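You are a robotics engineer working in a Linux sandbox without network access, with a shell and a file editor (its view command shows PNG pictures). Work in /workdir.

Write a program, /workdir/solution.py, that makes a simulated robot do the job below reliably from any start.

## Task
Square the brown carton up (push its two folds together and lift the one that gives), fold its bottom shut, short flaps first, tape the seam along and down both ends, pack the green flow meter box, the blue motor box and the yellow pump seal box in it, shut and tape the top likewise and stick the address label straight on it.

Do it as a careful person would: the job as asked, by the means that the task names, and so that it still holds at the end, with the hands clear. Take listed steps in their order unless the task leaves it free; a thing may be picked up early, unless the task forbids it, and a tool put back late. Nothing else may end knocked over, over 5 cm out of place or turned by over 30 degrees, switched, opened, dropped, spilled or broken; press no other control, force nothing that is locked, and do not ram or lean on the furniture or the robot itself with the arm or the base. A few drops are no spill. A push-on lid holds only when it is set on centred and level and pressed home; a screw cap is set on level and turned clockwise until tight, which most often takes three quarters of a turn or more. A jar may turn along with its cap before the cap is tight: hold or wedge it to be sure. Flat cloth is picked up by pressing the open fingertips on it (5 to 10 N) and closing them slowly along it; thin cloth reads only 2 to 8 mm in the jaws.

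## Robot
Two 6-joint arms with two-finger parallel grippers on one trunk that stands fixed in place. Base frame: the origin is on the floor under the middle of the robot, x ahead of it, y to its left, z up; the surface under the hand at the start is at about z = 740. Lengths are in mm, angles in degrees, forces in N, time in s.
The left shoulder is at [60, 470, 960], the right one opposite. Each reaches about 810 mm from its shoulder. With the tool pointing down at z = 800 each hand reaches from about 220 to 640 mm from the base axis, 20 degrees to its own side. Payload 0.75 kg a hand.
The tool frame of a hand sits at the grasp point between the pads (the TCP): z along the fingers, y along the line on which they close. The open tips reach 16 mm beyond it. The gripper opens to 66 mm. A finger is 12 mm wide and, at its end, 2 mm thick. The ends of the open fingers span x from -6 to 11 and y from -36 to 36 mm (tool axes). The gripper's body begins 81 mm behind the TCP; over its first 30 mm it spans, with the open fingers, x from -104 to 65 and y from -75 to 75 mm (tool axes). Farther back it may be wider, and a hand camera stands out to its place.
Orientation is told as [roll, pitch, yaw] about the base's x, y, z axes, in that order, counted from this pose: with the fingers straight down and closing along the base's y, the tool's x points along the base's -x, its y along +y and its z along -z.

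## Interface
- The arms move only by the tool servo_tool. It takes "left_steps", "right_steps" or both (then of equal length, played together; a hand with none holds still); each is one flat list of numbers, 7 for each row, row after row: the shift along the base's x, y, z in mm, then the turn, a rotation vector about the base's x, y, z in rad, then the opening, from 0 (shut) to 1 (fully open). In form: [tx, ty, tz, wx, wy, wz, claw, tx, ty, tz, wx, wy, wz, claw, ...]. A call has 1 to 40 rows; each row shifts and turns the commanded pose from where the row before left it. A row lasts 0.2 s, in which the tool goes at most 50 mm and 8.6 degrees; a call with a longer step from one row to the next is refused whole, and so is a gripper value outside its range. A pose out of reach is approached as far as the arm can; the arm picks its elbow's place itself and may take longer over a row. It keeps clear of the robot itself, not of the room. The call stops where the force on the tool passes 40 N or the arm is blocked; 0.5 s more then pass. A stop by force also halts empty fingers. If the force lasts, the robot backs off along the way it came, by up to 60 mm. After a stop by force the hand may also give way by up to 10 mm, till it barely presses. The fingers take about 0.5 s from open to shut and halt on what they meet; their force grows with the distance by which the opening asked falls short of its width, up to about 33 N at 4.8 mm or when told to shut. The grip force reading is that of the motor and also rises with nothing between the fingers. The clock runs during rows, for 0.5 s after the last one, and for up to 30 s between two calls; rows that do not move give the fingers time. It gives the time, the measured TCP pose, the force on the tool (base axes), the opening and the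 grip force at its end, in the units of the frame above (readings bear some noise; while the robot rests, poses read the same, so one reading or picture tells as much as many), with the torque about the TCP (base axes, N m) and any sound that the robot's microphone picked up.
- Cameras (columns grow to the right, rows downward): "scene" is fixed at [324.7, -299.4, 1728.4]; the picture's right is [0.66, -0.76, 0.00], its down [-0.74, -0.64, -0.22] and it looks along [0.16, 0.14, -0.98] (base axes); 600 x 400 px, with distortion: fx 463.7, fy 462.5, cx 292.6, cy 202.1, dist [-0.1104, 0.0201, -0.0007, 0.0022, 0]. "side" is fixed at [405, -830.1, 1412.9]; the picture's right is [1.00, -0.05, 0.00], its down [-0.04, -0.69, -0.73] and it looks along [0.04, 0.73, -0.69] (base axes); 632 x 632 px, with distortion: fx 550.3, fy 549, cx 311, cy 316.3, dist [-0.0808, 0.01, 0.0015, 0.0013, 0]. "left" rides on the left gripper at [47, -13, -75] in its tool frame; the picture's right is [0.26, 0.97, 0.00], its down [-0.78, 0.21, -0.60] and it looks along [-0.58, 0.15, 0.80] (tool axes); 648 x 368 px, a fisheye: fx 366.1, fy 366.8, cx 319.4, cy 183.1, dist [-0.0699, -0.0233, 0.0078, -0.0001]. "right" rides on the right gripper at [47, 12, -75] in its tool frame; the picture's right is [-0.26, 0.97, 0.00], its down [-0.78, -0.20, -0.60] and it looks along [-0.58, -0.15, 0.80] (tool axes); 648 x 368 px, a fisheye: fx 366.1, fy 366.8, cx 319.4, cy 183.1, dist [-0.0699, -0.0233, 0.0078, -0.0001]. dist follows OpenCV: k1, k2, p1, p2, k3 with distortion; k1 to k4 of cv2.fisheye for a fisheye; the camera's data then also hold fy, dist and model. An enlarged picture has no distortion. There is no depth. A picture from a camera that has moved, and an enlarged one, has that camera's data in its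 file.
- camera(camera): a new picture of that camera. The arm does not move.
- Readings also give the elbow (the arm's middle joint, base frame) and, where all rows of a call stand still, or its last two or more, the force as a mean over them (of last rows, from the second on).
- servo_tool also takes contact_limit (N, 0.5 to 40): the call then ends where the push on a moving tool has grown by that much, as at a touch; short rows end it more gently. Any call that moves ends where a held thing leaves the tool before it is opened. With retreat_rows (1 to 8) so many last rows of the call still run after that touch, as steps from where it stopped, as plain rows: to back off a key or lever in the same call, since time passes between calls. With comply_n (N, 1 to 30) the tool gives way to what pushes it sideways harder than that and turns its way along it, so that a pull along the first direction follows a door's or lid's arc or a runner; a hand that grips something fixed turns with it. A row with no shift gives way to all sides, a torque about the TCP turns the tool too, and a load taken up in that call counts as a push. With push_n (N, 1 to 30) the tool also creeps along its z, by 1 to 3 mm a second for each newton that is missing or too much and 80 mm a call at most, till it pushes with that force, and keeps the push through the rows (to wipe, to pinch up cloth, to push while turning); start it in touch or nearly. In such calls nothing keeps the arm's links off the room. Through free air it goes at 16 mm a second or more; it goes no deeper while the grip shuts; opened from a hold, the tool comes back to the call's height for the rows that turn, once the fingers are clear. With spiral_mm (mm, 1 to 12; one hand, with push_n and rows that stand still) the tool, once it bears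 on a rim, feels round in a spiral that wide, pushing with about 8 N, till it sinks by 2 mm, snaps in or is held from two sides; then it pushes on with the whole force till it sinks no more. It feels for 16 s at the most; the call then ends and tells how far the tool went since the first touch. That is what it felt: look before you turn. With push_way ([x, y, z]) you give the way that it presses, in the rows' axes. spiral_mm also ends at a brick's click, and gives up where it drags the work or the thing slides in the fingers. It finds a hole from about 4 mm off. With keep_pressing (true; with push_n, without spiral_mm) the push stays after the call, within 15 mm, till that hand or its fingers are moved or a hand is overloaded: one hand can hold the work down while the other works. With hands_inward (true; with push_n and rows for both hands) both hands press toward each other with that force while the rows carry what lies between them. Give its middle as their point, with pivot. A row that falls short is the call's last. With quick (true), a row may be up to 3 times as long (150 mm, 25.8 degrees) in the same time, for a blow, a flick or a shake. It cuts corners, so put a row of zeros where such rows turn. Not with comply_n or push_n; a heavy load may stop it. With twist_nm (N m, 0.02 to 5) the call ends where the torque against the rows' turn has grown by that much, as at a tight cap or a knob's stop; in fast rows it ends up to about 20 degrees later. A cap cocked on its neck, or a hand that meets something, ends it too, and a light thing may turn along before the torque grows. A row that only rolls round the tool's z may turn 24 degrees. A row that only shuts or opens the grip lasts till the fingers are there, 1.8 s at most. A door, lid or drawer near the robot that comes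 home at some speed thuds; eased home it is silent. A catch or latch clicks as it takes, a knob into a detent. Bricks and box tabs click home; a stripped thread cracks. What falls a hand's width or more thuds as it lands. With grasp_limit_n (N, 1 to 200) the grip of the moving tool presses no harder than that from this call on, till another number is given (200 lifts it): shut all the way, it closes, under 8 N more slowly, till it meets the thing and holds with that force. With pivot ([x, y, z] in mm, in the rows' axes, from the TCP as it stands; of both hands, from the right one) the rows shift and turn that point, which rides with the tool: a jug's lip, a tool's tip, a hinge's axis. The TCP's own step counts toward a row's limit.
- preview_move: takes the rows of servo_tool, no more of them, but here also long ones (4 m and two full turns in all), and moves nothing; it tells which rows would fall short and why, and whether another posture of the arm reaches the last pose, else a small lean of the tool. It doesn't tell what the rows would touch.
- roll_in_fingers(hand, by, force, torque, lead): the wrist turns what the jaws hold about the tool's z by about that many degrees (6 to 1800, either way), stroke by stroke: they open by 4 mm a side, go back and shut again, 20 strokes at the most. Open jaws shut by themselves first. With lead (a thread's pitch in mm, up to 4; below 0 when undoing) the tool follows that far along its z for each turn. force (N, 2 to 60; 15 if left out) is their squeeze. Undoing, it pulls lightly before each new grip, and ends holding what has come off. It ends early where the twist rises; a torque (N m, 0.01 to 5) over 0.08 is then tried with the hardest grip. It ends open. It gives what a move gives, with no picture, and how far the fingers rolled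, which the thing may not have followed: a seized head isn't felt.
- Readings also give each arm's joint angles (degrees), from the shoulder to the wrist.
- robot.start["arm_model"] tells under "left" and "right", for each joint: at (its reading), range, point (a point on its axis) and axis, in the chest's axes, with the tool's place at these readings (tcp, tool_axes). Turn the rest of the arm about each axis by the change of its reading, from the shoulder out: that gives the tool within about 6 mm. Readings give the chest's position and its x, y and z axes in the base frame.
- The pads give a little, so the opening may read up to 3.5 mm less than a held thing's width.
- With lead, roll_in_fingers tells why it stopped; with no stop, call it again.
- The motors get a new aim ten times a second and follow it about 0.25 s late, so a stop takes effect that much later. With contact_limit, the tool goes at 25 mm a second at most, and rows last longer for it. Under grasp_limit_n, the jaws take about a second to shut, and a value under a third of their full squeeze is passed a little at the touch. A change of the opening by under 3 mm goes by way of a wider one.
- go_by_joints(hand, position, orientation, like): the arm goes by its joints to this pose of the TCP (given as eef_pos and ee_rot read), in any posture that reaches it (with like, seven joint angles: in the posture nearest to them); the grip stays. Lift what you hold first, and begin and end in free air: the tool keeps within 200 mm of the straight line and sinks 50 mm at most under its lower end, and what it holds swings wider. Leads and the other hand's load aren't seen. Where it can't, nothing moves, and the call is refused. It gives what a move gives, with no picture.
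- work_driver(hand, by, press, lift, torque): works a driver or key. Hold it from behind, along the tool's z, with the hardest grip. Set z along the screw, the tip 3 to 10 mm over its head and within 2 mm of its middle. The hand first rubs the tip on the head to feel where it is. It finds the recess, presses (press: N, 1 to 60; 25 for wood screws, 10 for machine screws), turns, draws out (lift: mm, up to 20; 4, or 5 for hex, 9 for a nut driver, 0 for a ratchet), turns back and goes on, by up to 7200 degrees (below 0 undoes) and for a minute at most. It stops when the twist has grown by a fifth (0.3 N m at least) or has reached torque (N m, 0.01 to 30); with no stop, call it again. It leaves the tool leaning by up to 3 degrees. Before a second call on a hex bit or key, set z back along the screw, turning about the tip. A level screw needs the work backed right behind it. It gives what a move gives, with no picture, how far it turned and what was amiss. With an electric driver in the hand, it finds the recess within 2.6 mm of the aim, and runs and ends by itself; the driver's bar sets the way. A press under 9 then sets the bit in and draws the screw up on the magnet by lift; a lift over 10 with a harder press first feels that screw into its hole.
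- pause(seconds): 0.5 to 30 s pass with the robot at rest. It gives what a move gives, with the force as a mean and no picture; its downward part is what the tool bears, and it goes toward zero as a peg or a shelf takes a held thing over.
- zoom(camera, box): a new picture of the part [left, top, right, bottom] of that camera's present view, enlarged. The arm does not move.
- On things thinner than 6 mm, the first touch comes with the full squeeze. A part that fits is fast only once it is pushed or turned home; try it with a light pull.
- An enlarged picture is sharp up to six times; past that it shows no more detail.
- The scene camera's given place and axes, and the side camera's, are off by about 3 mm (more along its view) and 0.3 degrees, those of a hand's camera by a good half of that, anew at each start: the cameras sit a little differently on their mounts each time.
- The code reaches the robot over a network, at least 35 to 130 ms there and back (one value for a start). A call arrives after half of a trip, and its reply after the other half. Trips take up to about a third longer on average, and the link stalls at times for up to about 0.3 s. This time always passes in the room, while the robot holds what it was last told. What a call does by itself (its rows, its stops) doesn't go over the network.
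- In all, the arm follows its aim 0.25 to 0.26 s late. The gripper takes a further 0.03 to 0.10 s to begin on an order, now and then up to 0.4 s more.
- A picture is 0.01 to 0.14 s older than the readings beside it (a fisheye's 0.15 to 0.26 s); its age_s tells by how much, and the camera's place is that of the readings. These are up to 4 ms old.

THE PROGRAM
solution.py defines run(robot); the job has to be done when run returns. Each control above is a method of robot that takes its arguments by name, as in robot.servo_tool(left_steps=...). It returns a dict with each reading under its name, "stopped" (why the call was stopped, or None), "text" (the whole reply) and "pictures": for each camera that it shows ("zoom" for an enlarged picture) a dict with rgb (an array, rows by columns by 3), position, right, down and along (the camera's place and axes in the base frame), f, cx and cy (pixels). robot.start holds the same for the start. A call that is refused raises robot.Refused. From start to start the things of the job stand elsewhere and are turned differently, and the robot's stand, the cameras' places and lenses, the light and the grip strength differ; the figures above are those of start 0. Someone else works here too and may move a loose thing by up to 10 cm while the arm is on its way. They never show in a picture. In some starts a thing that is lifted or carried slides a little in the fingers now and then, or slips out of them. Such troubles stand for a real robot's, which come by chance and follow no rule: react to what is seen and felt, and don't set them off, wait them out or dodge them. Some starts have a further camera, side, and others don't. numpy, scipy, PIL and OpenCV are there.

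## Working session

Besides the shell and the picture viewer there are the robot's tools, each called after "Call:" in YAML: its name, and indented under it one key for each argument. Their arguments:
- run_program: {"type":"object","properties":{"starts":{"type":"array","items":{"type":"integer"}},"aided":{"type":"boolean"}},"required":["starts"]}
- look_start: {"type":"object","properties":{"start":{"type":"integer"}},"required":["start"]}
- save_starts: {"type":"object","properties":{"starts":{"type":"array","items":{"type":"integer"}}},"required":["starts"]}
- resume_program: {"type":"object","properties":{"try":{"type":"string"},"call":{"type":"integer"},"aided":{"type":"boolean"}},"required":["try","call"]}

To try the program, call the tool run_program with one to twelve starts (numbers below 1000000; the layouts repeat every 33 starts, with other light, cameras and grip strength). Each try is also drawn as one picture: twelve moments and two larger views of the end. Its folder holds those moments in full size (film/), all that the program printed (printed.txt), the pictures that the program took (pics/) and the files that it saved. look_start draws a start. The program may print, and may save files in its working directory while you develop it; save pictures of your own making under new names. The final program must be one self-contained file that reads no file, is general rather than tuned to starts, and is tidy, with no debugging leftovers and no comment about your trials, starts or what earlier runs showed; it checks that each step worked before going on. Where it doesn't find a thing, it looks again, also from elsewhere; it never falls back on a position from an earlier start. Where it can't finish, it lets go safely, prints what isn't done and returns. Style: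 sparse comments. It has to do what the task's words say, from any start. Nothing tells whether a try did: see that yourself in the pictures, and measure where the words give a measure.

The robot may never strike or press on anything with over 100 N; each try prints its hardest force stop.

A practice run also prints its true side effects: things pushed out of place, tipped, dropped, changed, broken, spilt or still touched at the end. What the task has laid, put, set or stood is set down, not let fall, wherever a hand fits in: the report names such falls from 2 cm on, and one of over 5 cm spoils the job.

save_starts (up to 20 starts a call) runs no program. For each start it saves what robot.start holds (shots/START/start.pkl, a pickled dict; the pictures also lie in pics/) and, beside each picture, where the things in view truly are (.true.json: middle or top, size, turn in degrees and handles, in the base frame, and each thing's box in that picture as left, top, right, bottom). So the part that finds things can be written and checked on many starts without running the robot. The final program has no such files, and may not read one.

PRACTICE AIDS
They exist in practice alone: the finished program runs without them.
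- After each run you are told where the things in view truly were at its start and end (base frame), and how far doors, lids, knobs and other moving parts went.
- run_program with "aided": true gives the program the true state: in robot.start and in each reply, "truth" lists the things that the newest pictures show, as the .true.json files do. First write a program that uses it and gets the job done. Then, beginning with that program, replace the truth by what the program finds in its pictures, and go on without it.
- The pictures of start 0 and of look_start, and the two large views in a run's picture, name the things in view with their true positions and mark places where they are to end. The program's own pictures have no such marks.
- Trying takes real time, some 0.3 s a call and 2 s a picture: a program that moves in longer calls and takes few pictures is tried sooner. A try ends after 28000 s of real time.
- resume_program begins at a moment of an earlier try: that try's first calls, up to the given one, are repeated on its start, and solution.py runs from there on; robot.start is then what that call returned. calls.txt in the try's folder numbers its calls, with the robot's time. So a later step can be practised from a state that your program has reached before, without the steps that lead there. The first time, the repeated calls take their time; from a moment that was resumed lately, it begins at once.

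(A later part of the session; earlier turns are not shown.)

```bash
cd /workdir && cat src/g_flat.py src/h_flaps.py
```

```text
# ---------------------------------------------------------------- squaring the carton up

MIDDLE = Pose((SHORT, 0, 0))     # of the flat carton, from the middle of the wall that it lies on
NEARER = -25                     # where along the folds the fingers touch
SEAM = -30                       # the seam's heading while the carton is worked on


def lying_block(base, angle=0, margin=0, height=None):
    run, rise = 2 * SHORT * cos(angle), 2 * SHORT * sin(angle) + 2 * CARD
    return Block(base @ Pose((run / 2, 0, rise / 2)),
                 (2 * (LONG + CARD + margin) + abs(run), 2 * (LONG_HINGE + FLAP + margin), height or rise))


def left_fold(base, gap=0, up=0, force=NONE):
    """The edge of the shut fingertips against the lower layer."""
    return tips(base(-LONG - 1.5 - gap, NEARER, 1.3 + up), down(base.yaw, 40, 90), 0, force)


def right_fold(base, angle, gap=0, up=0, force=NONE):
    """The corner of the shut fingertips between the layers."""
    point = base(LONG + 2 * SHORT * cos(angle) + 5.4 + gap, NEARER, 2 * SHORT * sin(angle) + 0.9 + up)
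    return tips(point, down(base.yaw + 180, 26), 0, force)


def cradle(base, angle, gap=0, up=0, push=0, press=0):
    """One open finger lies on the upper wall, the other hooks behind the rising fold."""
    height = 2 * SHORT * sin(angle) - 11
    along = 2 * SHORT * cos(angle) - 4
    if angle > 60:
        along = max(along, ((height - CARD) * cos(angle) + CARD) / sin(angle))
    R = down(base.yaw + 180, 16, -90)
    return tips(base(LONG + along + gap, NEARER, height + up) + R[:, 1] * JAW / 2, R, JAW, -base.u * push - Z * press)


def flap_pinch(pose, angle, out=0, pitch=6):
    """At the bottom flap of the lying carton's upper wall."""
    hinge = pose(SHORT * cos(angle), SHORT * sin(angle) + CARD / 2, LONG_HINGE + 45 + out)
    return Pose(hinge, turn(pose.u, -pitch) @ pose.R @ down(180))


class Opener(Packer):
    def see_lying(self, *angles, arms=()):
        guesses = [(*self.base.p[:2], self.base.yaw, angle) for angle in angles]

        def finder(views):
            found = best_fit(views, lying_model, guesses, (20, 20, 6, 12 if max(angles) > FLAT else 0.5))
            if found.share > 0.6 and found.length > 350:
                return found.x
            return find_flat(views) if min(angles) <= FLAT else None

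        x, y, yaw, self.angle = self.search(finder, self.base.p, "the carton")
        self.base = level(x, y, TABLE, yaw)
        self.things["carton"] = lying_block(self.base, self.angle)

    def fixtures(self):
        return self.obstacles("carton", *BOXES)

    def flat_room(self, base):
        block = lying_block(base, height=150)
        return min(block.gap(thing.points()) for thing in self.fixtures()[2:])

    def unease(self, base):
        """How badly the flat carton lies for being opened."""
        blocks = self.fixtures()
        gaps = [self.flat_room(base), self.fits(self.left, left_fold(base, -14).pose, blocks, 0),
                self.fits(self.left, left_fold(base, 14).pose, blocks, 0),
                self.fits(self.right, right_fold(base, FLAT, 12).pose, blocks, 0),
                self.fits(self.right, cradle(base, 16, 25).pose, blocks),
                self.fits(self.right, flap_pinch(lying(base, 90), 90), blocks, 0)]
        away = norm((base.p[:2] - (420, -150)) * (1, 0.5)) + 3 * abs(base.yaw + 90)
        return away + 10 * sum(max(0, 14 - gap) for gap in gaps)

    def work_block(self, work=None):
        return Block((work or self.work) @ Pose((0, 0, 92)), (2 * LONG + 15, 2 * SHORT + 90, 184))

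    def work_zone(self, work):
        return Block(work @ Pose((15, 5, 0)), (330, 260, 300))

    def crowding(self, work):
        """How badly the standing carton would be placed here."""
        blocks, hands = self.fixtures(), squeeze(work + Z * TOP, 184, 2 * PIVOT, gap=25)
        gaps = [self.work_zone(work).gap(block.points()) + 14 for block in blocks[2:]]
        gaps += [self.fits(arm, hands[arm.hand].pose, blocks, hands[arm.hand].width) for arm in self.both]
        return norm(work.p[:2] - (400, -120)) + 5 * sum(max(0, 14 - gap) for gap in gaps)

    def choose_places(self):
        places = [level(x, y, TABLE, yaw) for x in range(390, 451, 15) for y in range(-210, 11, 15)
                  for yaw in (-100, -90, -80)]
        self.opening_place = min(places, key=self.unease)
        if self.unease(self.base) < self.unease(self.opening_place) + 35:
            self.opening_place = self.base
        self.work = min((level(x, y, TABLE, SEAM) for x in (385, 400, 415) for y in (-130, -120, -105)),
                        key=self.crowding)

    def drag_path(self):
        """Poses of the flat carton on its way to where it is opened: shifted, turned, shifted."""
        start, end = self.base @ MIDDLE, self.opening_place @ MIDDLE
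        need = min(10, self.flat_room(self.base) - 1, self.flat_room(self.opening_place) - 1)
        paths = [[start, end]] + [[start, level(x, y, TABLE, start.yaw), level(x, y, TABLE, end.yaw), end]
                                  for x in range(340, 461, 30) for y in range(-300, -89, 30)]

        def steps(path):
            poses = path[:1]
            for a, b in zip(path, path[1:]):
                n = int(max(norm(b.p - a.p) / 25, abs(wrap(b.yaw - a.yaw)) / 8)) + 1
                poses += [a.toward(b, t) for t in np.arange(1, n + 1) / n]
            return [pose @ MIDDLE.inverse() for pose in poses]

        def cost(path):
            length = sum(norm(b.p - a.p) for a, b in zip(path, path[1:]))
            return length + 20 * max(0, need - min(map(self.flat_room, steps(path))))

        return steps(min(paths, key=cost))

    def zones(self):
        place = self.opening_place
        return [lying_block(base, 0, 18, 300) for base in self.drag_path()] + [
            Block(place @ Pose((-LONG - 80, NEARER, 0)), (160, 100, 300)), self.work_zone(self.work),
            Block(place, (300, 310, 300))]

    def drag(self):
        """Two hands turn and shift the flat carton. Where the left does not reach it, the right shifts it alone."""
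        def on(arm, spot, width):
            return self.pressing(arm, [base(*spot, 10) for base in path], width, "carton")

        was, path = self.base, self.drag_path()
        ways = dict(left=max((on(self.left, (-75, v), 0) for v in (0, 50, -50, 100)), key=len),
                    right=on(self.right, (205, 0), 0))
        if min(map(len, ways.values())) < min(3, len(path)):
            shift = (self.opening_place @ MIDDLE).p - (was @ MIDDLE).p
            path = [was + shift * t for t in np.linspace(0, 1, 9)]
            path = list(itertools.takewhile(lambda base: self.flat_room(base) > min(5, self.flat_room(was) - 1), path))
            ways = dict(right=on(self.right, (SHORT, 0), JAW))
        count = min(map(len, ways.values()))
        if count < 2:
            raise Trouble("no hand can shift the flat carton")
        self.travel(**{hand: Aim(way[0].pose + Z * 40, way[0].width) for hand, way in ways.items()})
        self.see_lying(FLAT)
        if norm(self.base.p - was.p) < 15:
            self.slide({hand: way[:count] for hand, way in ways.items()}, 7)
            self.base = path[count - 1]

    def line_up(self):
        for _ in range(6):
            self.choose_places()
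            self.clear_space(self.zones())
            if self.opening_place is self.base:
                return
            self.drag()
            self.see_lying(FLAT)
            self.rest()
        if self.unease(self.base) > 250:
            raise Trouble("the flat carton does not come to where it can be opened")

    def pop(self, rise, force):
        """Pushes the two folds together and lifts the right one. False if the carton does not open."""
        left, right = self.both
        for _ in range(3):
            was = self.base
            self.travel(left_fold(was, 12, 35), right_fold(was, FLAT, 10, 30))
            self.see_lying(FLAT)
            if norm(self.base.p - was.p) < 15:
                break
        base = self.base
        self.glide(left_fold(base, 9, 12), right_fold(base, FLAT, 7, 5), within=2.5)
        self.move(left_fold(base, 9, 0, -Z * 4), right_fold(base, 0, 7, 1.7, -Z * 4), speed=40)
        rise += right.pose.p[2] - right.goal.p[2]
        aim = right_fold(base, FLAT, 6, rise)
        for _ in range(5):
            self.fly(right, aim, speed=40)
            if abs(right.pose.p[2] - aim.pose.p[2]) < 1:
                break
        base = base + base.u * (6 + (right.pose.p - aim.pose.p) @ base.u)

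        def both(angle, push):
            line = unit(right_fold(base, angle).pose.p - left_fold(base).pose.p)
            return dict(left=left_fold(base, 0, 0, line * push - Z * 5), right=right_fold(base, angle, 0, rise, -line * push))

        self.go(left, both(FLAT, 5)["left"], speed=30)
        self.move(**series([both(FLAT, 6), both(FLAT + 1, 10), both(FLAT + 2, force)]), speed=30)
        span = norm(right.tip - left.tip)
        self.move(**series([both(angle, force) for angle in (7, 12, 20, 30)]), speed=50)
        gives = norm(right.tip - left.tip) < span - 6
        self.move(**series([both(*step) for step in ((42, 10), (55, 8), (42, 5), (30, 3)) * gives + ((20, 2),)]), speed=80)
        self.move(left_fold(base, 0, 0, -Z * 4), [right_fold(base, 12, 8), right_fold(base, 12, 22, 8)], speed=80)
        self.fly(right, right_fold(base, 14, 22, 75))
        self.base = base
        self.see_lying(FLAT, 18)
        return self.angle > 9

    def overbend(self):
        """Leans the walls over as far as they go and holds them there, so that they spring back to square."""
        base, angle = self.base, self.angle
        steps = [a for a in (40, 60, 75, 88) if a > angle + 8]
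        self.send(self.right, cradle(base, angle, 14, 50))
        if angle < 70:
            self.go(self.left, left_fold(base, 0, 0, base.u * 2 - Z * 5))
        self.fly(self.right, cradle(base, angle, 14, 8), within=3)
        self.go(self.right, [cradle(base, angle, 10), cradle(base, angle, 0, 0, 2, 2)], speed=50)
        for a in steps:
            self.go(self.right, cradle(base, a, 0, 0, 3, np.interp(a, (40, 88), (2, 9))), speed=60)
        if angle < 70:
            away = left_fold(base, 40, 60)
            self.fly(self.left, [away, Aim(away.pose - base.u * 80 + Z * 100)])
        for a in (100, 115, 128, 136):
            self.go(self.right, cradle(base, a, 0, 0, 4, 12), speed=50)
        self.wait(12)
        self.go(self.right, [cradle(base, a, 0, 0, 0, f) for a, f in ((120, 8), (105, 6), (92, 3))], speed=70)
        self.fly(self.right, [cradle(base, 84, 4), cradle(base, 84, 10, 60)], speed=70)
        self.angle = 86
        self.things["carton"] = lying_block(base, self.angle)
        self.rest()
        self.see_lying(86, 60, 20)

    def square_up(self):
        for rise, force in ((0, 15), (-1.5, 19), (1.5, 19), (0, 21)):
            if self.angle > 9 or self.pop(rise, force):
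                break
            self.glide(left_fold(self.base, 20, 60))
        else:
            raise Trouble("the flat carton does not open")
        for _ in range(3):
            self.overbend()
            if self.angle > 83:
                return
        if self.angle < 78:
            raise Trouble("the carton does not stay square")

    def stand_up(self):
        """Takes the lying carton by a bottom flap and stands it on its open top flaps."""
        arm, start = self.right, lying(self.base, self.angle)
        pinch = flap_pinch(start, self.angle)
        self.send(arm, Aim(flap_pinch(start, self.angle, 62, 18) + Z * 6, 40))
        self.fly(arm, Aim(flap_pinch(start, self.angle, 58, 16)), within=3)
        self.go(arm, Aim(pinch), speed=80)
        if not 0.5 < self.grip(arm, 0) < 7:
            raise Trouble("the right hand missed the carton's flap")
        grasp = start.inverse() @ flap_pinch(start, self.angle, 0, 0)
        end = self.work @ level(0, 0, LONG_HINGE + FLAP, 180)
        corners, swing = carton().reshape(-1, 3), wrap(end.yaw - start.yaw + 90) - 90
        aims = []
        for pitch, share in ((0, 0), (15, 0.02), (30, 0.06), (50, 0.14), (70, 0.24), (90, 0.4), (90, 0.7), (90, 1)):
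            R = turn(Z, swing * share) @ self.base.R @ turn(X, 90 - pitch)
            x, y, _ = start.p + (end.p - start.p) * min(1, share * 1.5)
            aims.append(Aim(Pose((x, y, TABLE + 28 - (corners @ R[2]).min()), R) @ grasp))
        self.fly(arm, aims, speed=110)
        self.go(arm, Aim(end @ grasp, None, -Z * 2), speed=50)
        self.grip(arm, 30)
        self.fly(arm, [Aim(end @ grasp + Z * 5), Aim(end @ grasp + Z * 85)], speed=100)
        self.stand(self.work + Z * (LONG_HINGE + FLAP), (0, 0, 0, 0))

# ---------------------------------------------------------------- the flaps

PIVOT = 23.0     # the carton is turned over about a line this far below the middle of its walls


def short_flap(box, side, angle, force=0, gap=0, up=0):
    """Shut fingertips on the near (side -1) or far (side 1) short flap."""
    inward, reach = -box.u * side, np.interp(angle, (0, 90, 140), (64, 56, 38))
    lean = np.interp(angle, (0, 60, 110), (-5, 5, 15)) if side > 0 else np.interp(angle, (90, 120), (25, 15))
    normal = Z * sin(angle) - inward * cos(angle)
    point = box(LONG * side, 12 * side, SHORT_HINGE + up) + (inward * sin(angle) + Z * cos(angle)) * reach
    return tips(point + normal * (CARD + 2 + gap), turn(np.cross(inward, Z), lean) @ down(box.yaw + 90 * side, 14), 0,
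                -normal * force)


def over_shorts(box, up, force=0):
    return tips(box(0, -23, SHORT_HINGE + up), down(box.yaw + 79, 8), JAW, -Z * force)


def flap_edge(box, angle, push=0, press=0, up=0, back=0):
    """The slanted side of the left hand's fingers on the left long flap's edge."""
    R = down(box.yaw - 56, np.interp(angle, (0, 45), (98, 88)))
    point = box(-36, SHORT + back - FLAP * sin(angle), LONG_HINGE + FLAP * cos(angle) + CARD * sin(angle) + up)
    return tips(point + R @ (-14, 0, 25), R, 0, -box.v * push - Z * press)


def long_flap(box, side, angle, push=0, press=0, gap=0, up=0):
    """A fingertip on the left (side 1) or right (side -1) long flap. The left's other finger comes to lie on the wall."""
    u, reach = (-38, 56) if side > 0 else (25, 64)
    normal = box.v * side * cos(angle) + Z * sin(angle)
    point = box(u, (SHORT - reach * sin(angle)) * side, LONG_HINGE + reach * cos(angle) + up) + normal * (CARD + 4 + gap)
    force = -box.v * side * push - Z * press
    if side < 0:
        return tips(point, down(box.yaw + 90, 36), 0, force)
    R = axes(down(box.yaw - 37, 42)[:, 2], box.v)
    return tips(point + R[:, 1] * JAW / 2, R, JAW, force)


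def over_seam(box, up=0, width=38, force=0, aside=0):
    """A fingertip on either long flap."""
    return tips(box(-45, aside, LONG_HINGE + CARD + 4 + up), down(box.yaw - 35, 42), width, -Z * force)


def beside_seam(box, up=0, force=0, aside=0):
    return tips(box(45, 48 + aside, LONG_HINGE + CARD + 4 + up), down(box.yaw - 44, 48), 30, -Z * force)


def inside_flap(box, side, angle, push=0, press=0, gap=0, up=0):
    """Shut fingers against the inner side of a long flap's edge."""
    R = down(box.yaw - 48, 42 + angle / 5) if side > 0 else down(box.yaw + 85, 30 + angle / 10)
    point = box(0, (SHORT + FLAP * sin(angle) - 13 - gap) * side, LONG_HINGE + FLAP * cos(angle) + up)
    return tips(point + R[:, 2] * 20, R, 0, box.v * side * push - Z * press)


def squeeze(box, angle, up, force=0, gap=0):
    """Both hands on the long walls: the left's shut tips are a pivot, the right's open ones turn the carton."""
    roll, middle = turn(box.v, 25 - angle), box(0, 0, up - PIVOT)
    R = turn(roll @ box.u, -25 * cos(angle)) @ roll @ axes(box.v, box.u)
    return dict(left=tips(middle + box.v * (SHORT + CARD + 4 + gap), down(box.yaw - 60, 50), 0, -box.v * force),
                right=tips(middle - box.v * (SHORT + CARD + 2 + gap), R, JAW, box.v * force))


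class Folder(Opener):
    @property
    def upright(self):
        return self.carton.p[2] < TABLE + 2 * LONG_HINGE

    def stand(self, pose, flaps):
        self.carton, self.flaps = pose, tuple(flaps)
        points = pose.local(pose.world(carton(0, flaps, (None,) * 4).reshape(-1, 3)))
        low, high = np.r_[points.min(0)[:2], TABLE - pose.p[2]], points.max(0)
        self.things["carton"] = Block(pose @ Pose((low + high) / 2), high - low)

    def see_carton(self, *arms):
        lower, height = ((90,) if self.upright else (0,)) * 4, self.carton.p[2]

        def model(x):
            return [(level(x[0], x[1], height, x[2]).world(carton(x[3], x[4:], lower)), "brown")]

        def finder(views):
            guess = (*self.carton.p[:2], self.carton.yaw, self.shear, *self.flaps)
            found = fit(views + [self.view(arm.hand) for arm in arms], model, guess, (20, 20, 8, 2, 4, 4, 4, 4),
                        (40, 28, 18, 12, 7, 4, 4))
            return found.x if found.share > 0.6 and found.length > 300 else None

        x = self.search(finder, self.carton.p, "the carton")
        self.shear = x[3]
        self.stand(level(x[0], x[1], height, x[2]), x[4:])

    def fold_shorts(self):
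        box, last = self.carton, 128 if self.upright else 140

        def both(angle, force=0, **place):
            return dict(left=short_flap(box, -1, angle, force, **place), right=short_flap(box, 1, angle, force, **place))

        self.travel(**both(0, gap=25, up=60))
        self.glide(**both(0, gap=18), within=3)
        for angle, force in ((0, 1.5), (15, 4), (35, 4.5), (60, 4.5), (90, 5), (115, 6), (last, 7)):
            self.move(**both(angle, force), speed=70)
        self.wait(6)
        self.move(**series([both(115, 2), both(90, gap=30)]), speed=100)
        self.glide(**both(90, gap=115))
        self.stand(box, (self.flaps[0], 80, self.flaps[2], 80))

    def fold_longs(self):
        box = self.carton
        self.send(self.left, flap_edge(box, 0, up=50, back=30))
        self.send(self.right, over_shorts(box, 115))
        self.glide(flap_edge(box, 0, up=15), over_shorts(box, 40), within=3)
        self.go(self.right, over_shorts(box, -1, 3), speed=60)
        for step in ((0, 0, 1), (8, 2.5, 4), (18, 2.5, 4), (30, 2, 4), (42, 2, 4)):
            self.go(self.left, flap_edge(box, *step), speed=60)
        self.fly(self.left, [flap_edge(box, 22, up=5), flap_edge(box, 15, up=22, back=10),
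                             Aim(long_flap(box, 1, 15, gap=35, up=25).pose), long_flap(box, 1, 17, gap=15)], speed=100)
        for step in ((17, 1, 1), (28, 2, 4), (40, 2, 5), (52, 1.5, 5)):
            self.go(self.left, long_flap(box, 1, *step), speed=60)
        self.fly(self.right, Aim(over_shorts(box, 115).pose - box.v * 10))
        self.go(self.left, [long_flap(box, 1, *step) for step in ((65, 1, 5), (80, 0.5, 5), (90, 1, 9))], speed=60)
        self.fly(self.right, [long_flap(box, -1, 0, gap=35, up=60), long_flap(box, -1, 0, gap=18)])
        for angle, push, press in ((0, 1.5, 0), (12, 4.5, 2), (25, 5, 3), (40, 4, 4), (55, 3, 5), (72, 1.5, 5), (90, 0, 8)):
            self.move(long_flap(box, 1, 90, push, 9), long_flap(box, -1, angle, push, press), speed=60)
        self.wait(3)
        self.glide(*([long_flap(box, side, 65), long_flap(box, side, 45, gap=25), long_flap(box, side, 30, gap=45, up=20)]
                     for side in (1, -1)), speed=90)
        self.stand(box, (52, 82, 52, 82))

    def shut(self):
        for fold in (self.fold_shorts, self.fold_longs):
            self.rest()
            self.see_carton()
            fold()
        self.rest()
        self.see_carton()

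    def turn_over(self):
        self.rest()
        self.see_carton()
        box, drop = self.carton, FLAP - CARD - 2 * PIVOT
        self.travel(**squeeze(box, 0, 40, gap=60))
        self.glide(**squeeze(box, 0, 0, gap=14), within=3)
        self.move(**series([squeeze(box, 0, 0), squeeze(box, 0, 0, 15)]), speed=40)
        for angle, up in ((0, 25), (10, 50), (45, 66), (90, 66), (135, 58), (170, 28), (184, -8), (184, -drop - 2)):
            self.move(**squeeze(box, angle, up, 15), speed=70, rate=33)
        self.move(**squeeze(box, 184, -drop))
        self.glide(**series([squeeze(box, 184, -drop, gap=15), squeeze(box, 184, 0, gap=45)]), speed=80)
        self.shear = -self.shear
        self.stand(box + Z * (CARD - FLAP), (0, 0, 0, 0))
        self.rest()
        self.see_carton()

    def splay(self):
        """Bends the long flaps outward, so that a hand fits between them."""
        box = self.carton

        def both(*step, **place):
            return dict(left=inside_flap(box, 1, *step, **place), right=inside_flap(box, -1, *step, **place))

        self.travel(**both(0, gap=10, up=55))
        self.glide(**both(0, gap=12), within=3)
        for step in ((0, 1, 0), (12, 4, 2), (28, 4, 3), (44, 3, 3), (52, 2.5, 3)):
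            self.move(**both(*step), speed=60)
        self.glide(**series([both(28, gap=10), both(20, gap=10, up=60)]), speed=100)
        self.stand(box, (-29, 0, -29, 0))
        self.rest()
        self.see_carton()

    def unsplay(self):
        box = self.carton

        def both(angle, *step, **place):
            return dict(left=long_flap(box, 1, angle, *step, **place), right=long_flap(box, -1, angle, *step, **place))

        start = min(self.flaps[0], self.flaps[2])
        self.travel(**both(start, gap=45, up=20))
        self.glide(**both(start, gap=18), within=3)
        for step in ((start, 1), (-10, 3), (10, 3.5, 1)):
            self.move(**both(*step), speed=60)
        self.glide(**series([both(-5, gap=15), both(-5, gap=40, up=40)]), speed=100)
        self.stand(box, (0, 0, 0, 0))
```

```bash
cd /workdir && cat src/i_tape.py src/j_job.py; cat devsol.py; cat dev.py; cat rl mk py; cat chk.py
```

```text
# ---------------------------------------------------------------- the tape and the label

GUN_GRASP = Pose((-45, -17, -2), down(180))
GUN_PARTS = {"roll": Block(Pose(ROLL), (106, 106, 58)), "handle": Block(Pose(HANDLE), (128, 28, 30)),
             "nose": Block(Pose((118, -34, 0)), (72, 60, 58))}
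STRAIGHT = vec(-12, -12, 118, 0, 14, 5)      # a posture from which the wrist can be bent the other way
TOP, END, WHEEL = LONG_HINGE + CARD, LONG + CARD, 12.0


class Taper(Folder):
    def lay_gun(self, pose):
        self.gun = pose
        self.things.update({name: Block(pose @ part.pose, part.size) for name, part in GUN_PARTS.items()})

    def hold_gun(self, grasp):
        self.held[self.right] = "gun", Block(grasp.inverse(), NONE)
        points = np.vstack([part.points() for part in GUN_PARTS.values()])
        self.right.take_up(grasp.local(points), 3.5, grasp.local(ROLLER))

    def gun_grasp(self):
        """At the handle, twisted a little where the wrist would be at its end; the jaws then turn the gun."""
        poses = [self.gun @ GUN_GRASP @ level(0, 0, 0, twist) for twist in (0, 4, -4, 8, -8, 12, -12, 16, -16)]
        for pose in poses:
            q = self.right.ik(pose)
            if q is not None and self.right.slack(q) > 4:
                return pose
        raise Trouble("the right hand does not reach the tape gun")

    def take_gun(self):
        arm = self.right
        for _ in range(4):
            was = self.gun
            self.send(arm, Aim(self.gun_grasp() + Z * 90, JAW))
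            self.lay_gun(self.search(find_gun, was.p, "the tape gun"))
            if norm(self.gun.p - was.p) > 25 or norm(arm.pose.p - was.p) > 160:
                continue
            pose = self.gun_grasp()
            self.send(arm, Aim(pose + Z * 50), *GUN_PARTS)
            self.fly(arm, Aim(pose + Z * 40), within=3)
            self.go(arm, Aim(pose), speed=70)
            if 17 < self.grip(arm, 0) < 27:
                break
            self.grip(arm, JAW)
            self.fly(arm, Aim(pose + Z * 90))
        else:
            raise Trouble("the right hand does not get hold of the tape gun")
        for name in GUN_PARTS:
            del self.things[name]
        self.gun = pose @ GUN_GRASP.inverse()
        self.hold_gun(GUN_GRASP)
        self.go(arm, Aim(pose + Z * 30), speed=40)
        self.fly(arm, Aim(pose + Z * 150), speed=100)
        self.bend_wrist(-1)

    def bend_wrist(self, bend):
        if np.sign(self.right.joints[4]) != bend:
            self.sweep({self.right: self.route(self.right, STRAIGHT * (1, 1, 1, 1, -bend, 1))}, speed=150)
            self.hop(self.right, STRAIGHT * (1, 1, 1, 1, bend, 1))

    def see_gun(self, *arms):
        """Finds how the gun sits in the hand."""
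        pose = self.right.pose @ self.held[self.right][1].pose
        found = fit(self.look(*arms), lambda x: gun_model(pose @ Pose(GUN_GRASP.p) @ nudge(x) @ Pose(-GUN_GRASP.p)),
                    np.zeros(6), (5, 4, 4, 2, 4, 3))
        if found.share > 0.45 and found.length > 120:
            pose = pose @ Pose(GUN_GRASP.p) @ nudge(found.x) @ Pose(-GUN_GRASP.p)
            self.hold_gun(pose.inverse() @ self.right.pose)

    def return_gun(self):
        arm = self.right
        self.bend_wrist(1)
        self.send(arm, Aim(self.gun @ self.held[arm][1].pose.inverse() + Z * 70), speed=150)
        self.see_gun()
        pose = self.gun @ self.held[arm][1].pose.inverse()
        self.fly(arm, Aim(pose + Z * 25), within=3)
        self.go(arm, Aim(pose, None, -Z * 5), speed=40)
        self.release(arm, JAW)
        self.lay_gun(self.gun)
        self.fly(arm, Aim(pose + Z * 90), speed=100)

    def roller(self, u, w, lean, push=0, press=0):
        """The roller's axis over the seam, w above the top, the handle leaning toward the near end."""
        box = self.carton
        R = box.R @ turn(Y, -lean) @ np.column_stack([-Z, X, -Y])
        gun = Pose(box(u, 0, TOP + w) - R @ ROLLER, R)
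        return Aim(gun @ self.held[self.right][1].pose.inverse(), None, box.u * push - Z * press)

    def tape(self):
        left, right, roller, far = self.left, self.right, self.roller, END + WHEEL
        self.take_gun()
        self.send(right, roller(far + 45, 60, 13), speed=150)
        self.see_carton()
        box = self.carton
        self.send(left, over_seam(box, 75, JAW))
        self.fly(left, over_seam(box, 55, JAW), within=3)
        self.go(left, [over_seam(box, 20, 50, 4), over_seam(box, 0, 38, 7), over_seam(box, force=10)], speed=60)
        self.fly(right, roller(far + 30, -50, 13))
        self.see_gun()
        self.fly(right, roller(far + 18, -50, 13), within=2.5)
        for step in ((far, -50, 13, -4), (far, -20, 13, -4), (far, 0, 13, -4), (far - 4, 9, 14, -3, 2),
                     (END, WHEEL, 15, -2, 4), (80, WHEEL, 15, -2, 4), (50, WHEEL, 15, -2, 4)):
            self.go(right, roller(*step), speed=35)
        self.fly(left, [over_seam(box, 25), over_seam(box, 40, aside=150)])
        for u, lean in ((0, 26), (-50, 34), (-95, 40)):
            self.go(right, roller(u, WHEEL, lean, -2, 4), speed=35)
        self.fly(left, [beside_seam(box, 45, aside=90), beside_seam(box, 20)])
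        self.go(left, beside_seam(box, force=9), speed=60)
        for step in ((-END, WHEEL, 42, -2, 3), (-far - 12, WHEEL - 4, 48, -1), (-far - 12, -6, 52), (-far, -10, 52, 4),
                     (-far, -30, 52, 4), (-far, -50, 52, 4)):
            self.go(right, roller(*step), speed=35)
        self.heard = ""
        for out in range(25, 190, 20):
            self.go(right, roller(-far - out, min(-48 + out / 3, -15), 45), speed=50)
            if "snap" in self.heard:
                break
        else:
            raise Trouble("the tape does not come off the gun")
        self.fly(left, [beside_seam(box, 25), beside_seam(box, 60, aside=100)])
        self.fly(right, [roller(-far - 70, 40, 40), roller(-far - 30, 90, 30)])
        self.stand(box, (90, 90, 90, 90))
        self.rest(left)
        self.return_gun()
        self.rest(right)

    def label_pinch(self, place, out=0, up=0, width=None, tilt=22):
        way = place.u * cos(tilt) - Z * sin(tilt)
        return tips(place(15 - LABEL[0] / 2 - out, 0, up), axes(way, Z), width)

    def stick_label(self):
        left, right = self.left, self.right
        self.see_carton()
        label = self.label
        self.send(left, self.label_pinch(label, 45, 4, 26))
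        self.fly(left, self.label_pinch(label, 30, 4), within=2)
        self.go(left, self.label_pinch(label), speed=40)
        self.grip(left, 0)
        del self.things["label"]
        self.go(left, [self.label_pinch(label, 20, 6), self.label_pinch(label, 85, 25)], speed=40)
        self.fly(left, self.label_pinch(label, 85, 90))
        place = self.carton @ Pose((0, 38, TOP))
        self.send(left, self.label_pinch(place, 0, 70, tilt=30))
        self.look(left)
        self.fly(left, self.label_pinch(place, 0, 35, tilt=30), within=2)
        self.go(left, self.label_pinch(place, 0, 6, tilt=30), speed=40)
        self.look(left)

# ---------------------------------------------------------------- the job

class Job(Taper):
    def __init__(self, robot):
        super().__init__(robot)
        self.held, self.carton, self.shear = {}, None, 0.0

    def lay_label(self, pose):
        self.label = pose
        self.things["label"] = Block(pose, (*LABEL, 4))
        self.things["feeder"] = Block(pose @ Pose((33, 0, -37.5)), (120, 122, 75))

    def survey(self):
        self.things["unknown"] = Block(Pose((500, 0, TABLE + 40)), (600, 2000, 80))
        self.rest()
        middle = vec(430, -200, TABLE)

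        def steepest(views):
            return [max(views, key=lambda view: -unit(middle - view.pose.p)[2])]

        flat = self.search(lambda views: find_flat(steepest(views)), middle, "the carton")
        views = self.look()
        boxes = {colour: box for colour in BOXES for box in [find_box(steepest(views), colour)] if box}
        middle = (level(flat[0], flat[1], TABLE, flat[2]) @ MIDDLE).p
        tours = {self.left: self.outlooks(self.left, middle + Y * 100, 7), self.right: self.outlooks(self.right, middle + Y * 40, 7)}
        for stops in zip(*tours.values()):
            self.sweep({arm: self.route(arm, q) for arm, q in zip(tours, stops)})
            self.wait(0.5)
            views += [self.view(hand) for hand in HANDS]
        found = self.calibrate(views, flat, boxes)
        if not found:
            raise Trouble("the cameras' pictures do not agree")
        for view in views:
            view.pose = self.placed(view, self.mounts[view.name])
        self.rest()
        self.base, self.angle = level(*found.x[:2], TABLE, found.x[2]), FLAT
        self.see_lying(FLAT)
        self.edge = find_edge(steepest(views)) or 290.0
        self.lay_gun(self.search(find_gun, vec(440, -580, TABLE), "the tape gun"))
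        self.lay_label(self.search(find_label, vec(540, 130, FEEDER_TOP), "the label"))
        for colour in BOXES:
            self.see_box(colour, self.look())
        del self.things["unknown"]

    def pack_all(self):
        self.splay()
        for colour in SLOTS:
            self.pack(colour)
        self.see_carton()
        self.unsplay()

    def steps(self):
        return [("finding the things", self.survey), ("making room", self.line_up), ("squaring the carton", self.square_up),
                ("standing it up", self.stand_up), ("shutting the bottom", self.shut), ("taping the bottom", self.tape),
                ("turning it over", self.turn_over), ("packing", self.pack_all), ("shutting the top", self.shut),
                ("taping the top", self.tape), ("sticking the label on", self.stick_label)]


def run(robot):
    job = Job(robot)
    steps = job.steps()
    for i, (_, step) in enumerate(steps):
        try:
            step()
        except (Trouble, robot.Refused) as trouble:
            print("%s. Not done: %s." % (trouble, ", ".join(name for name, _ in steps[i:])))
            return
import sys; sys.path.insert(0,'/workdir')
from dev import *
STOP=open('/workdir/stop.txt').read().strip()
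class D(DevMixin,Job):
    def a(s): s.rest(); s.see_carton(); s.fold_shorts(); s.rest()
    def b(s): s.see_carton(); s.fold_longs(); s.rest(); s.see_carton()
    def steps(s):
        return [('survey',s.survey),('room',s.line_up),('square',s.square_up),('stand',s.stand_up),('shorts1',s.a),('shut1',s.b),('tape1',s.tape),('flip',s.turn_over),
                ('splay',s.splay),*[(c,lambda c=c:s.pack(c)) for c in SLOTS],('unsplay',lambda:(s.see_carton(),s.unsplay())),('shorts2',s.a),('shut2',s.b),('tape2',s.tape),('label',s.stick_label)]
def run(robot):
    s,name=D.begin(robot); S=s.steps(); N=[n for n,_ in S]
    for n,f in S[N.index(name)+1 if name else 0:]:
        try: f()
        except Exception as e:
            tb=traceback.format_exc(); log(tb); print(n,repr(e)[:200],[f.lineno for f in traceback.extract_tb(e.__traceback__)][1:4]); s.look(); return
        s.mark(n)
        if n==STOP: return
import sys,os,glob,pickle,time,traceback
sys.path.insert(0,'/workdir')
os.environ.setdefault('OMP_NUM_THREADS','1')
import numpy as np, cv2
import main
from main import *
np.set_printoptions(precision=1,suppress=True,linewidth=200)
def I(v): return ' '.join('%.0f'%x for x in np.ravel(v))
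def log(*a):
    with open('log.txt','a') as f: print(*a,file=f)
class Proxy:
    def __init__(s,r): s.r=r; s.n=0; s.last=r.start; s.truth={}; s.fresh={}; s.t=r.start['t']; s.hook=None
    def __getattr__(s,k):
        if k in('Refused','start'): return getattr(s.r,k)
        def f(**kw):
            s.n+=1; o=getattr(s.r,k)(**kw)
            if 'left_width' in o: s.last=o; s.t=o['t']
            s.fresh={t['name'].replace('brown carton ','').replace('brown carton','C'):t for t in o.get('truth',[])}; s.truth.update(s.fresh)
            return o
        return f
def key(L): return np.array([L['t'],*L['left_eef_pos'],*L['right_eef_pos']])
def slim(v):
    w=copy.copy(v); w.maps={}; w.hue=w.strength=w.light=None; w.clear=v.clear.astype(np.uint8); return w
def fat(w):
    v=View(w.name,w.data,w.grey); v.__dict__.update({k:x for k,x in w.__dict__.items() if x is not None and k!='maps'}); v.clear=w.clear.astype(np.float32); return v
class DevMixin:
    quiet=False
    def tstr(s):
        T=s.robot.fresh; o=[]
        if 'C' in T and 'back wall' in T:
            c=(np.array(T['C']['centre'])+T['back wall']['centre'])/2; o.append(f"c {I(c)} y{T['C']['yaw']:.0f} t{T['C']['tilt']}")
        elif 'C' in T: o.append(f"C {I(T['C']['centre'])} y{T['C']['yaw']:.0f}")
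        for k in sorted(T):
            if 'now' in T[k] and (('flap' in k and abs(T[k]['now'])>2) or k=='left wall'): o.append(''.join(w[0] for w in k.split()[:2])+'=%.0f'%T[k]['now'])
        return ' '.join(o)
    def play(s,tracks,**o):
        goal={a:a.fk(t[-1][0]) for a,t in tracks.items()}
        try: ok=super().play(tracks,**o)
        finally:
            st=sys._getframe(1)
            while st.f_back and st.f_code.co_name in('move','go','glide','fly','sweep','travel','send','grip','touch','rest','play'): st=st.f_back
            log(f"#{s.robot.n} {s.robot.t:.0f}s {st.f_code.co_name}:{st.f_lineno}",*[f"{a.hand[0].upper()} {I(goal[a].p)} e {I(a.pose.p-goal[a].p)} r{norm(between(goal[a].R,a.pose.R)):.0f} w{a.width:.0f} f{norm(vec(*s.robot.last[a.hand+'_force'])):.0f}"+(f" F {I(tracks[a][-1][2])}" if norm(tracks[a][-1][2]) else '')+' |' for a in tracks],s.tstr(),'STOP '+s.robot.last['stopped'][:150] if s.robot.last['stopped'] else '',*re.findall('heard.*',s.robot.last['text']))
        return ok
    def view(s,name):
        v=super().view(name); os.makedirs('views',exist_ok=True)
        pickle.dump((slim(v),s.robot.fresh),open(f'views/{s.robot.n:03d}_{name}.pkl','wb')); return v
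    def mark(s,name):
        s.wait(.5); r=s.robot; s.robot=None
        pickle.dump((s.__dict__,r.n,name),open('/workdir/st/'+'_'.join('%.1f'%x for x in key(r.last))+'.pk2','wb')); s.robot=r
        log('MARK',name,r.n,'t %.0f'%r.t)
    @classmethod
    def begin(cls,robot):
        r=Proxy(robot)
        if robot.start['t']==0: return cls(r),None
        f=min(glob.glob('/workdir/st/*.pk2'),key=lambda f:np.abs(np.array([float(x) for x in os.path.basename(f)[:-4].split('_')])-key(robot.start)).sum())
        s=cls.__new__(cls); s.__dict__,r.n,name=pickle.load(open(f,'rb')); s.robot=r; log('RESUME',name,f,key(robot.start)); return s,name
def views_of(run,lo=0,hi=999):
    V=[]; T={}
    for f in sorted(glob.glob(f'/workdir/runs/{run}/views/*.pkl')):
        if lo<=int(os.path.basename(f)[:3])<=hi:
            w,t=pickle.load(open(f,'rb')); v=fat(w); v.n=int(os.path.basename(f)[:3]); v.truth=t; V.append(v); T.update(t)
    return V,T
def draw(v,M=(),box=None,rad=200,size=400,mask=True):
    im=v.data['rgb'][:,:,::-1].copy(); k=1; o=np.zeros(2)
    if mask: im[v.clear<.5]=(im[v.clear<.5]*.6+(70,0,0)).astype(np.uint8)
    if box is not None:
        c=v.project(np.array([box],float))[0]; r=rad*v.data['f']/norm(np.array(box)-v.pose.p); k=size/(2*r); o=c-r
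        im=cv2.warpAffine(im,np.array([[k,0,-k*o[0]],[0,k,-k*o[1]]]),(size,size),flags=cv2.INTER_CUBIC)
    for Q,_ in M:
        for poly in v.project(rims(Q)).reshape(len(Q),-1,2): cv2.polylines(im,[((poly-o)*k*8).astype(np.int32)],True,(255,0,255),1,cv2.LINE_AA,3)
    return im
from lib import sheet
#!/bin/bash
# rl run start [grep]
r=${1:-$(ls /workdir/runs | tail -1 | cut -d_ -f1)}
for d in /workdir/runs/${r}_start${2:-*}; do echo "== $(basename $d)"; grep -E -- "${3:-.}" $d/log.txt | cut -c1-${W:-220}; done
#!/bin/bash
cd /workdir; cat src/*.py > main.py; python3 -m pyflakes main.py 2>/dev/null || python3 -c "import ast;ast.parse(open('main.py').read())"
#!/bin/bash
PYTHONPATH=/workdir:$PYTHONPATH exec python3 "$@"
# runs solution.py's run() against a kinematic fake robot from a saved mark, to catch slips before a real try
from dry import *
import runpy,dev
def fake_begin(cls,robot):
    f=sys.argv[1]; f=[g for g in glob.glob('/workdir/st/*.pk2') if os.path.basename(g).startswith(f)][0]
    K=type('K',(cls,),{k:v for k,v in Dry.__dict__.items() if not k.startswith('__') and k not in('grip','put','plan_packing','move','slide','survey')})
    s=K.__new__(K); s.__dict__,n,name=pickle.load(open(f,'rb')); s.t=0; s.notes=[]; s.picks=''; s.verbose=bool(os.environ.get('V')); s.right.gunpose=GUN_GRASP.inverse()
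    s.robot=type('R',(),dict(fresh={},truth={},n=0,t=0))(); s.mark=lambda n:None; globals()['S']=s
    for a in s.both: a.error=a.error*0; a.anchor()
    def grip(a,w):
        Arms.grip(s,a,w); f=sys._getframe(1); n=f.f_code.co_name
        return {'pick':lambda:girth(f.f_locals['box'],f.f_locals['grasp'])-1.5,'take_gun':lambda:22,'stand_up':lambda:3}.get(n,lambda:w)()
    s.grip=grip
    return s,name
DevMixin.begin=classmethod(fake_begin); dev.log=lambda *a:print(*a)
os.chdir('/tmp'); runpy.run_path('/workdir/solution.py')['run'](None)
print('t',S.t,*list(dict.fromkeys(S.notes))[:8],sep='\n')
```

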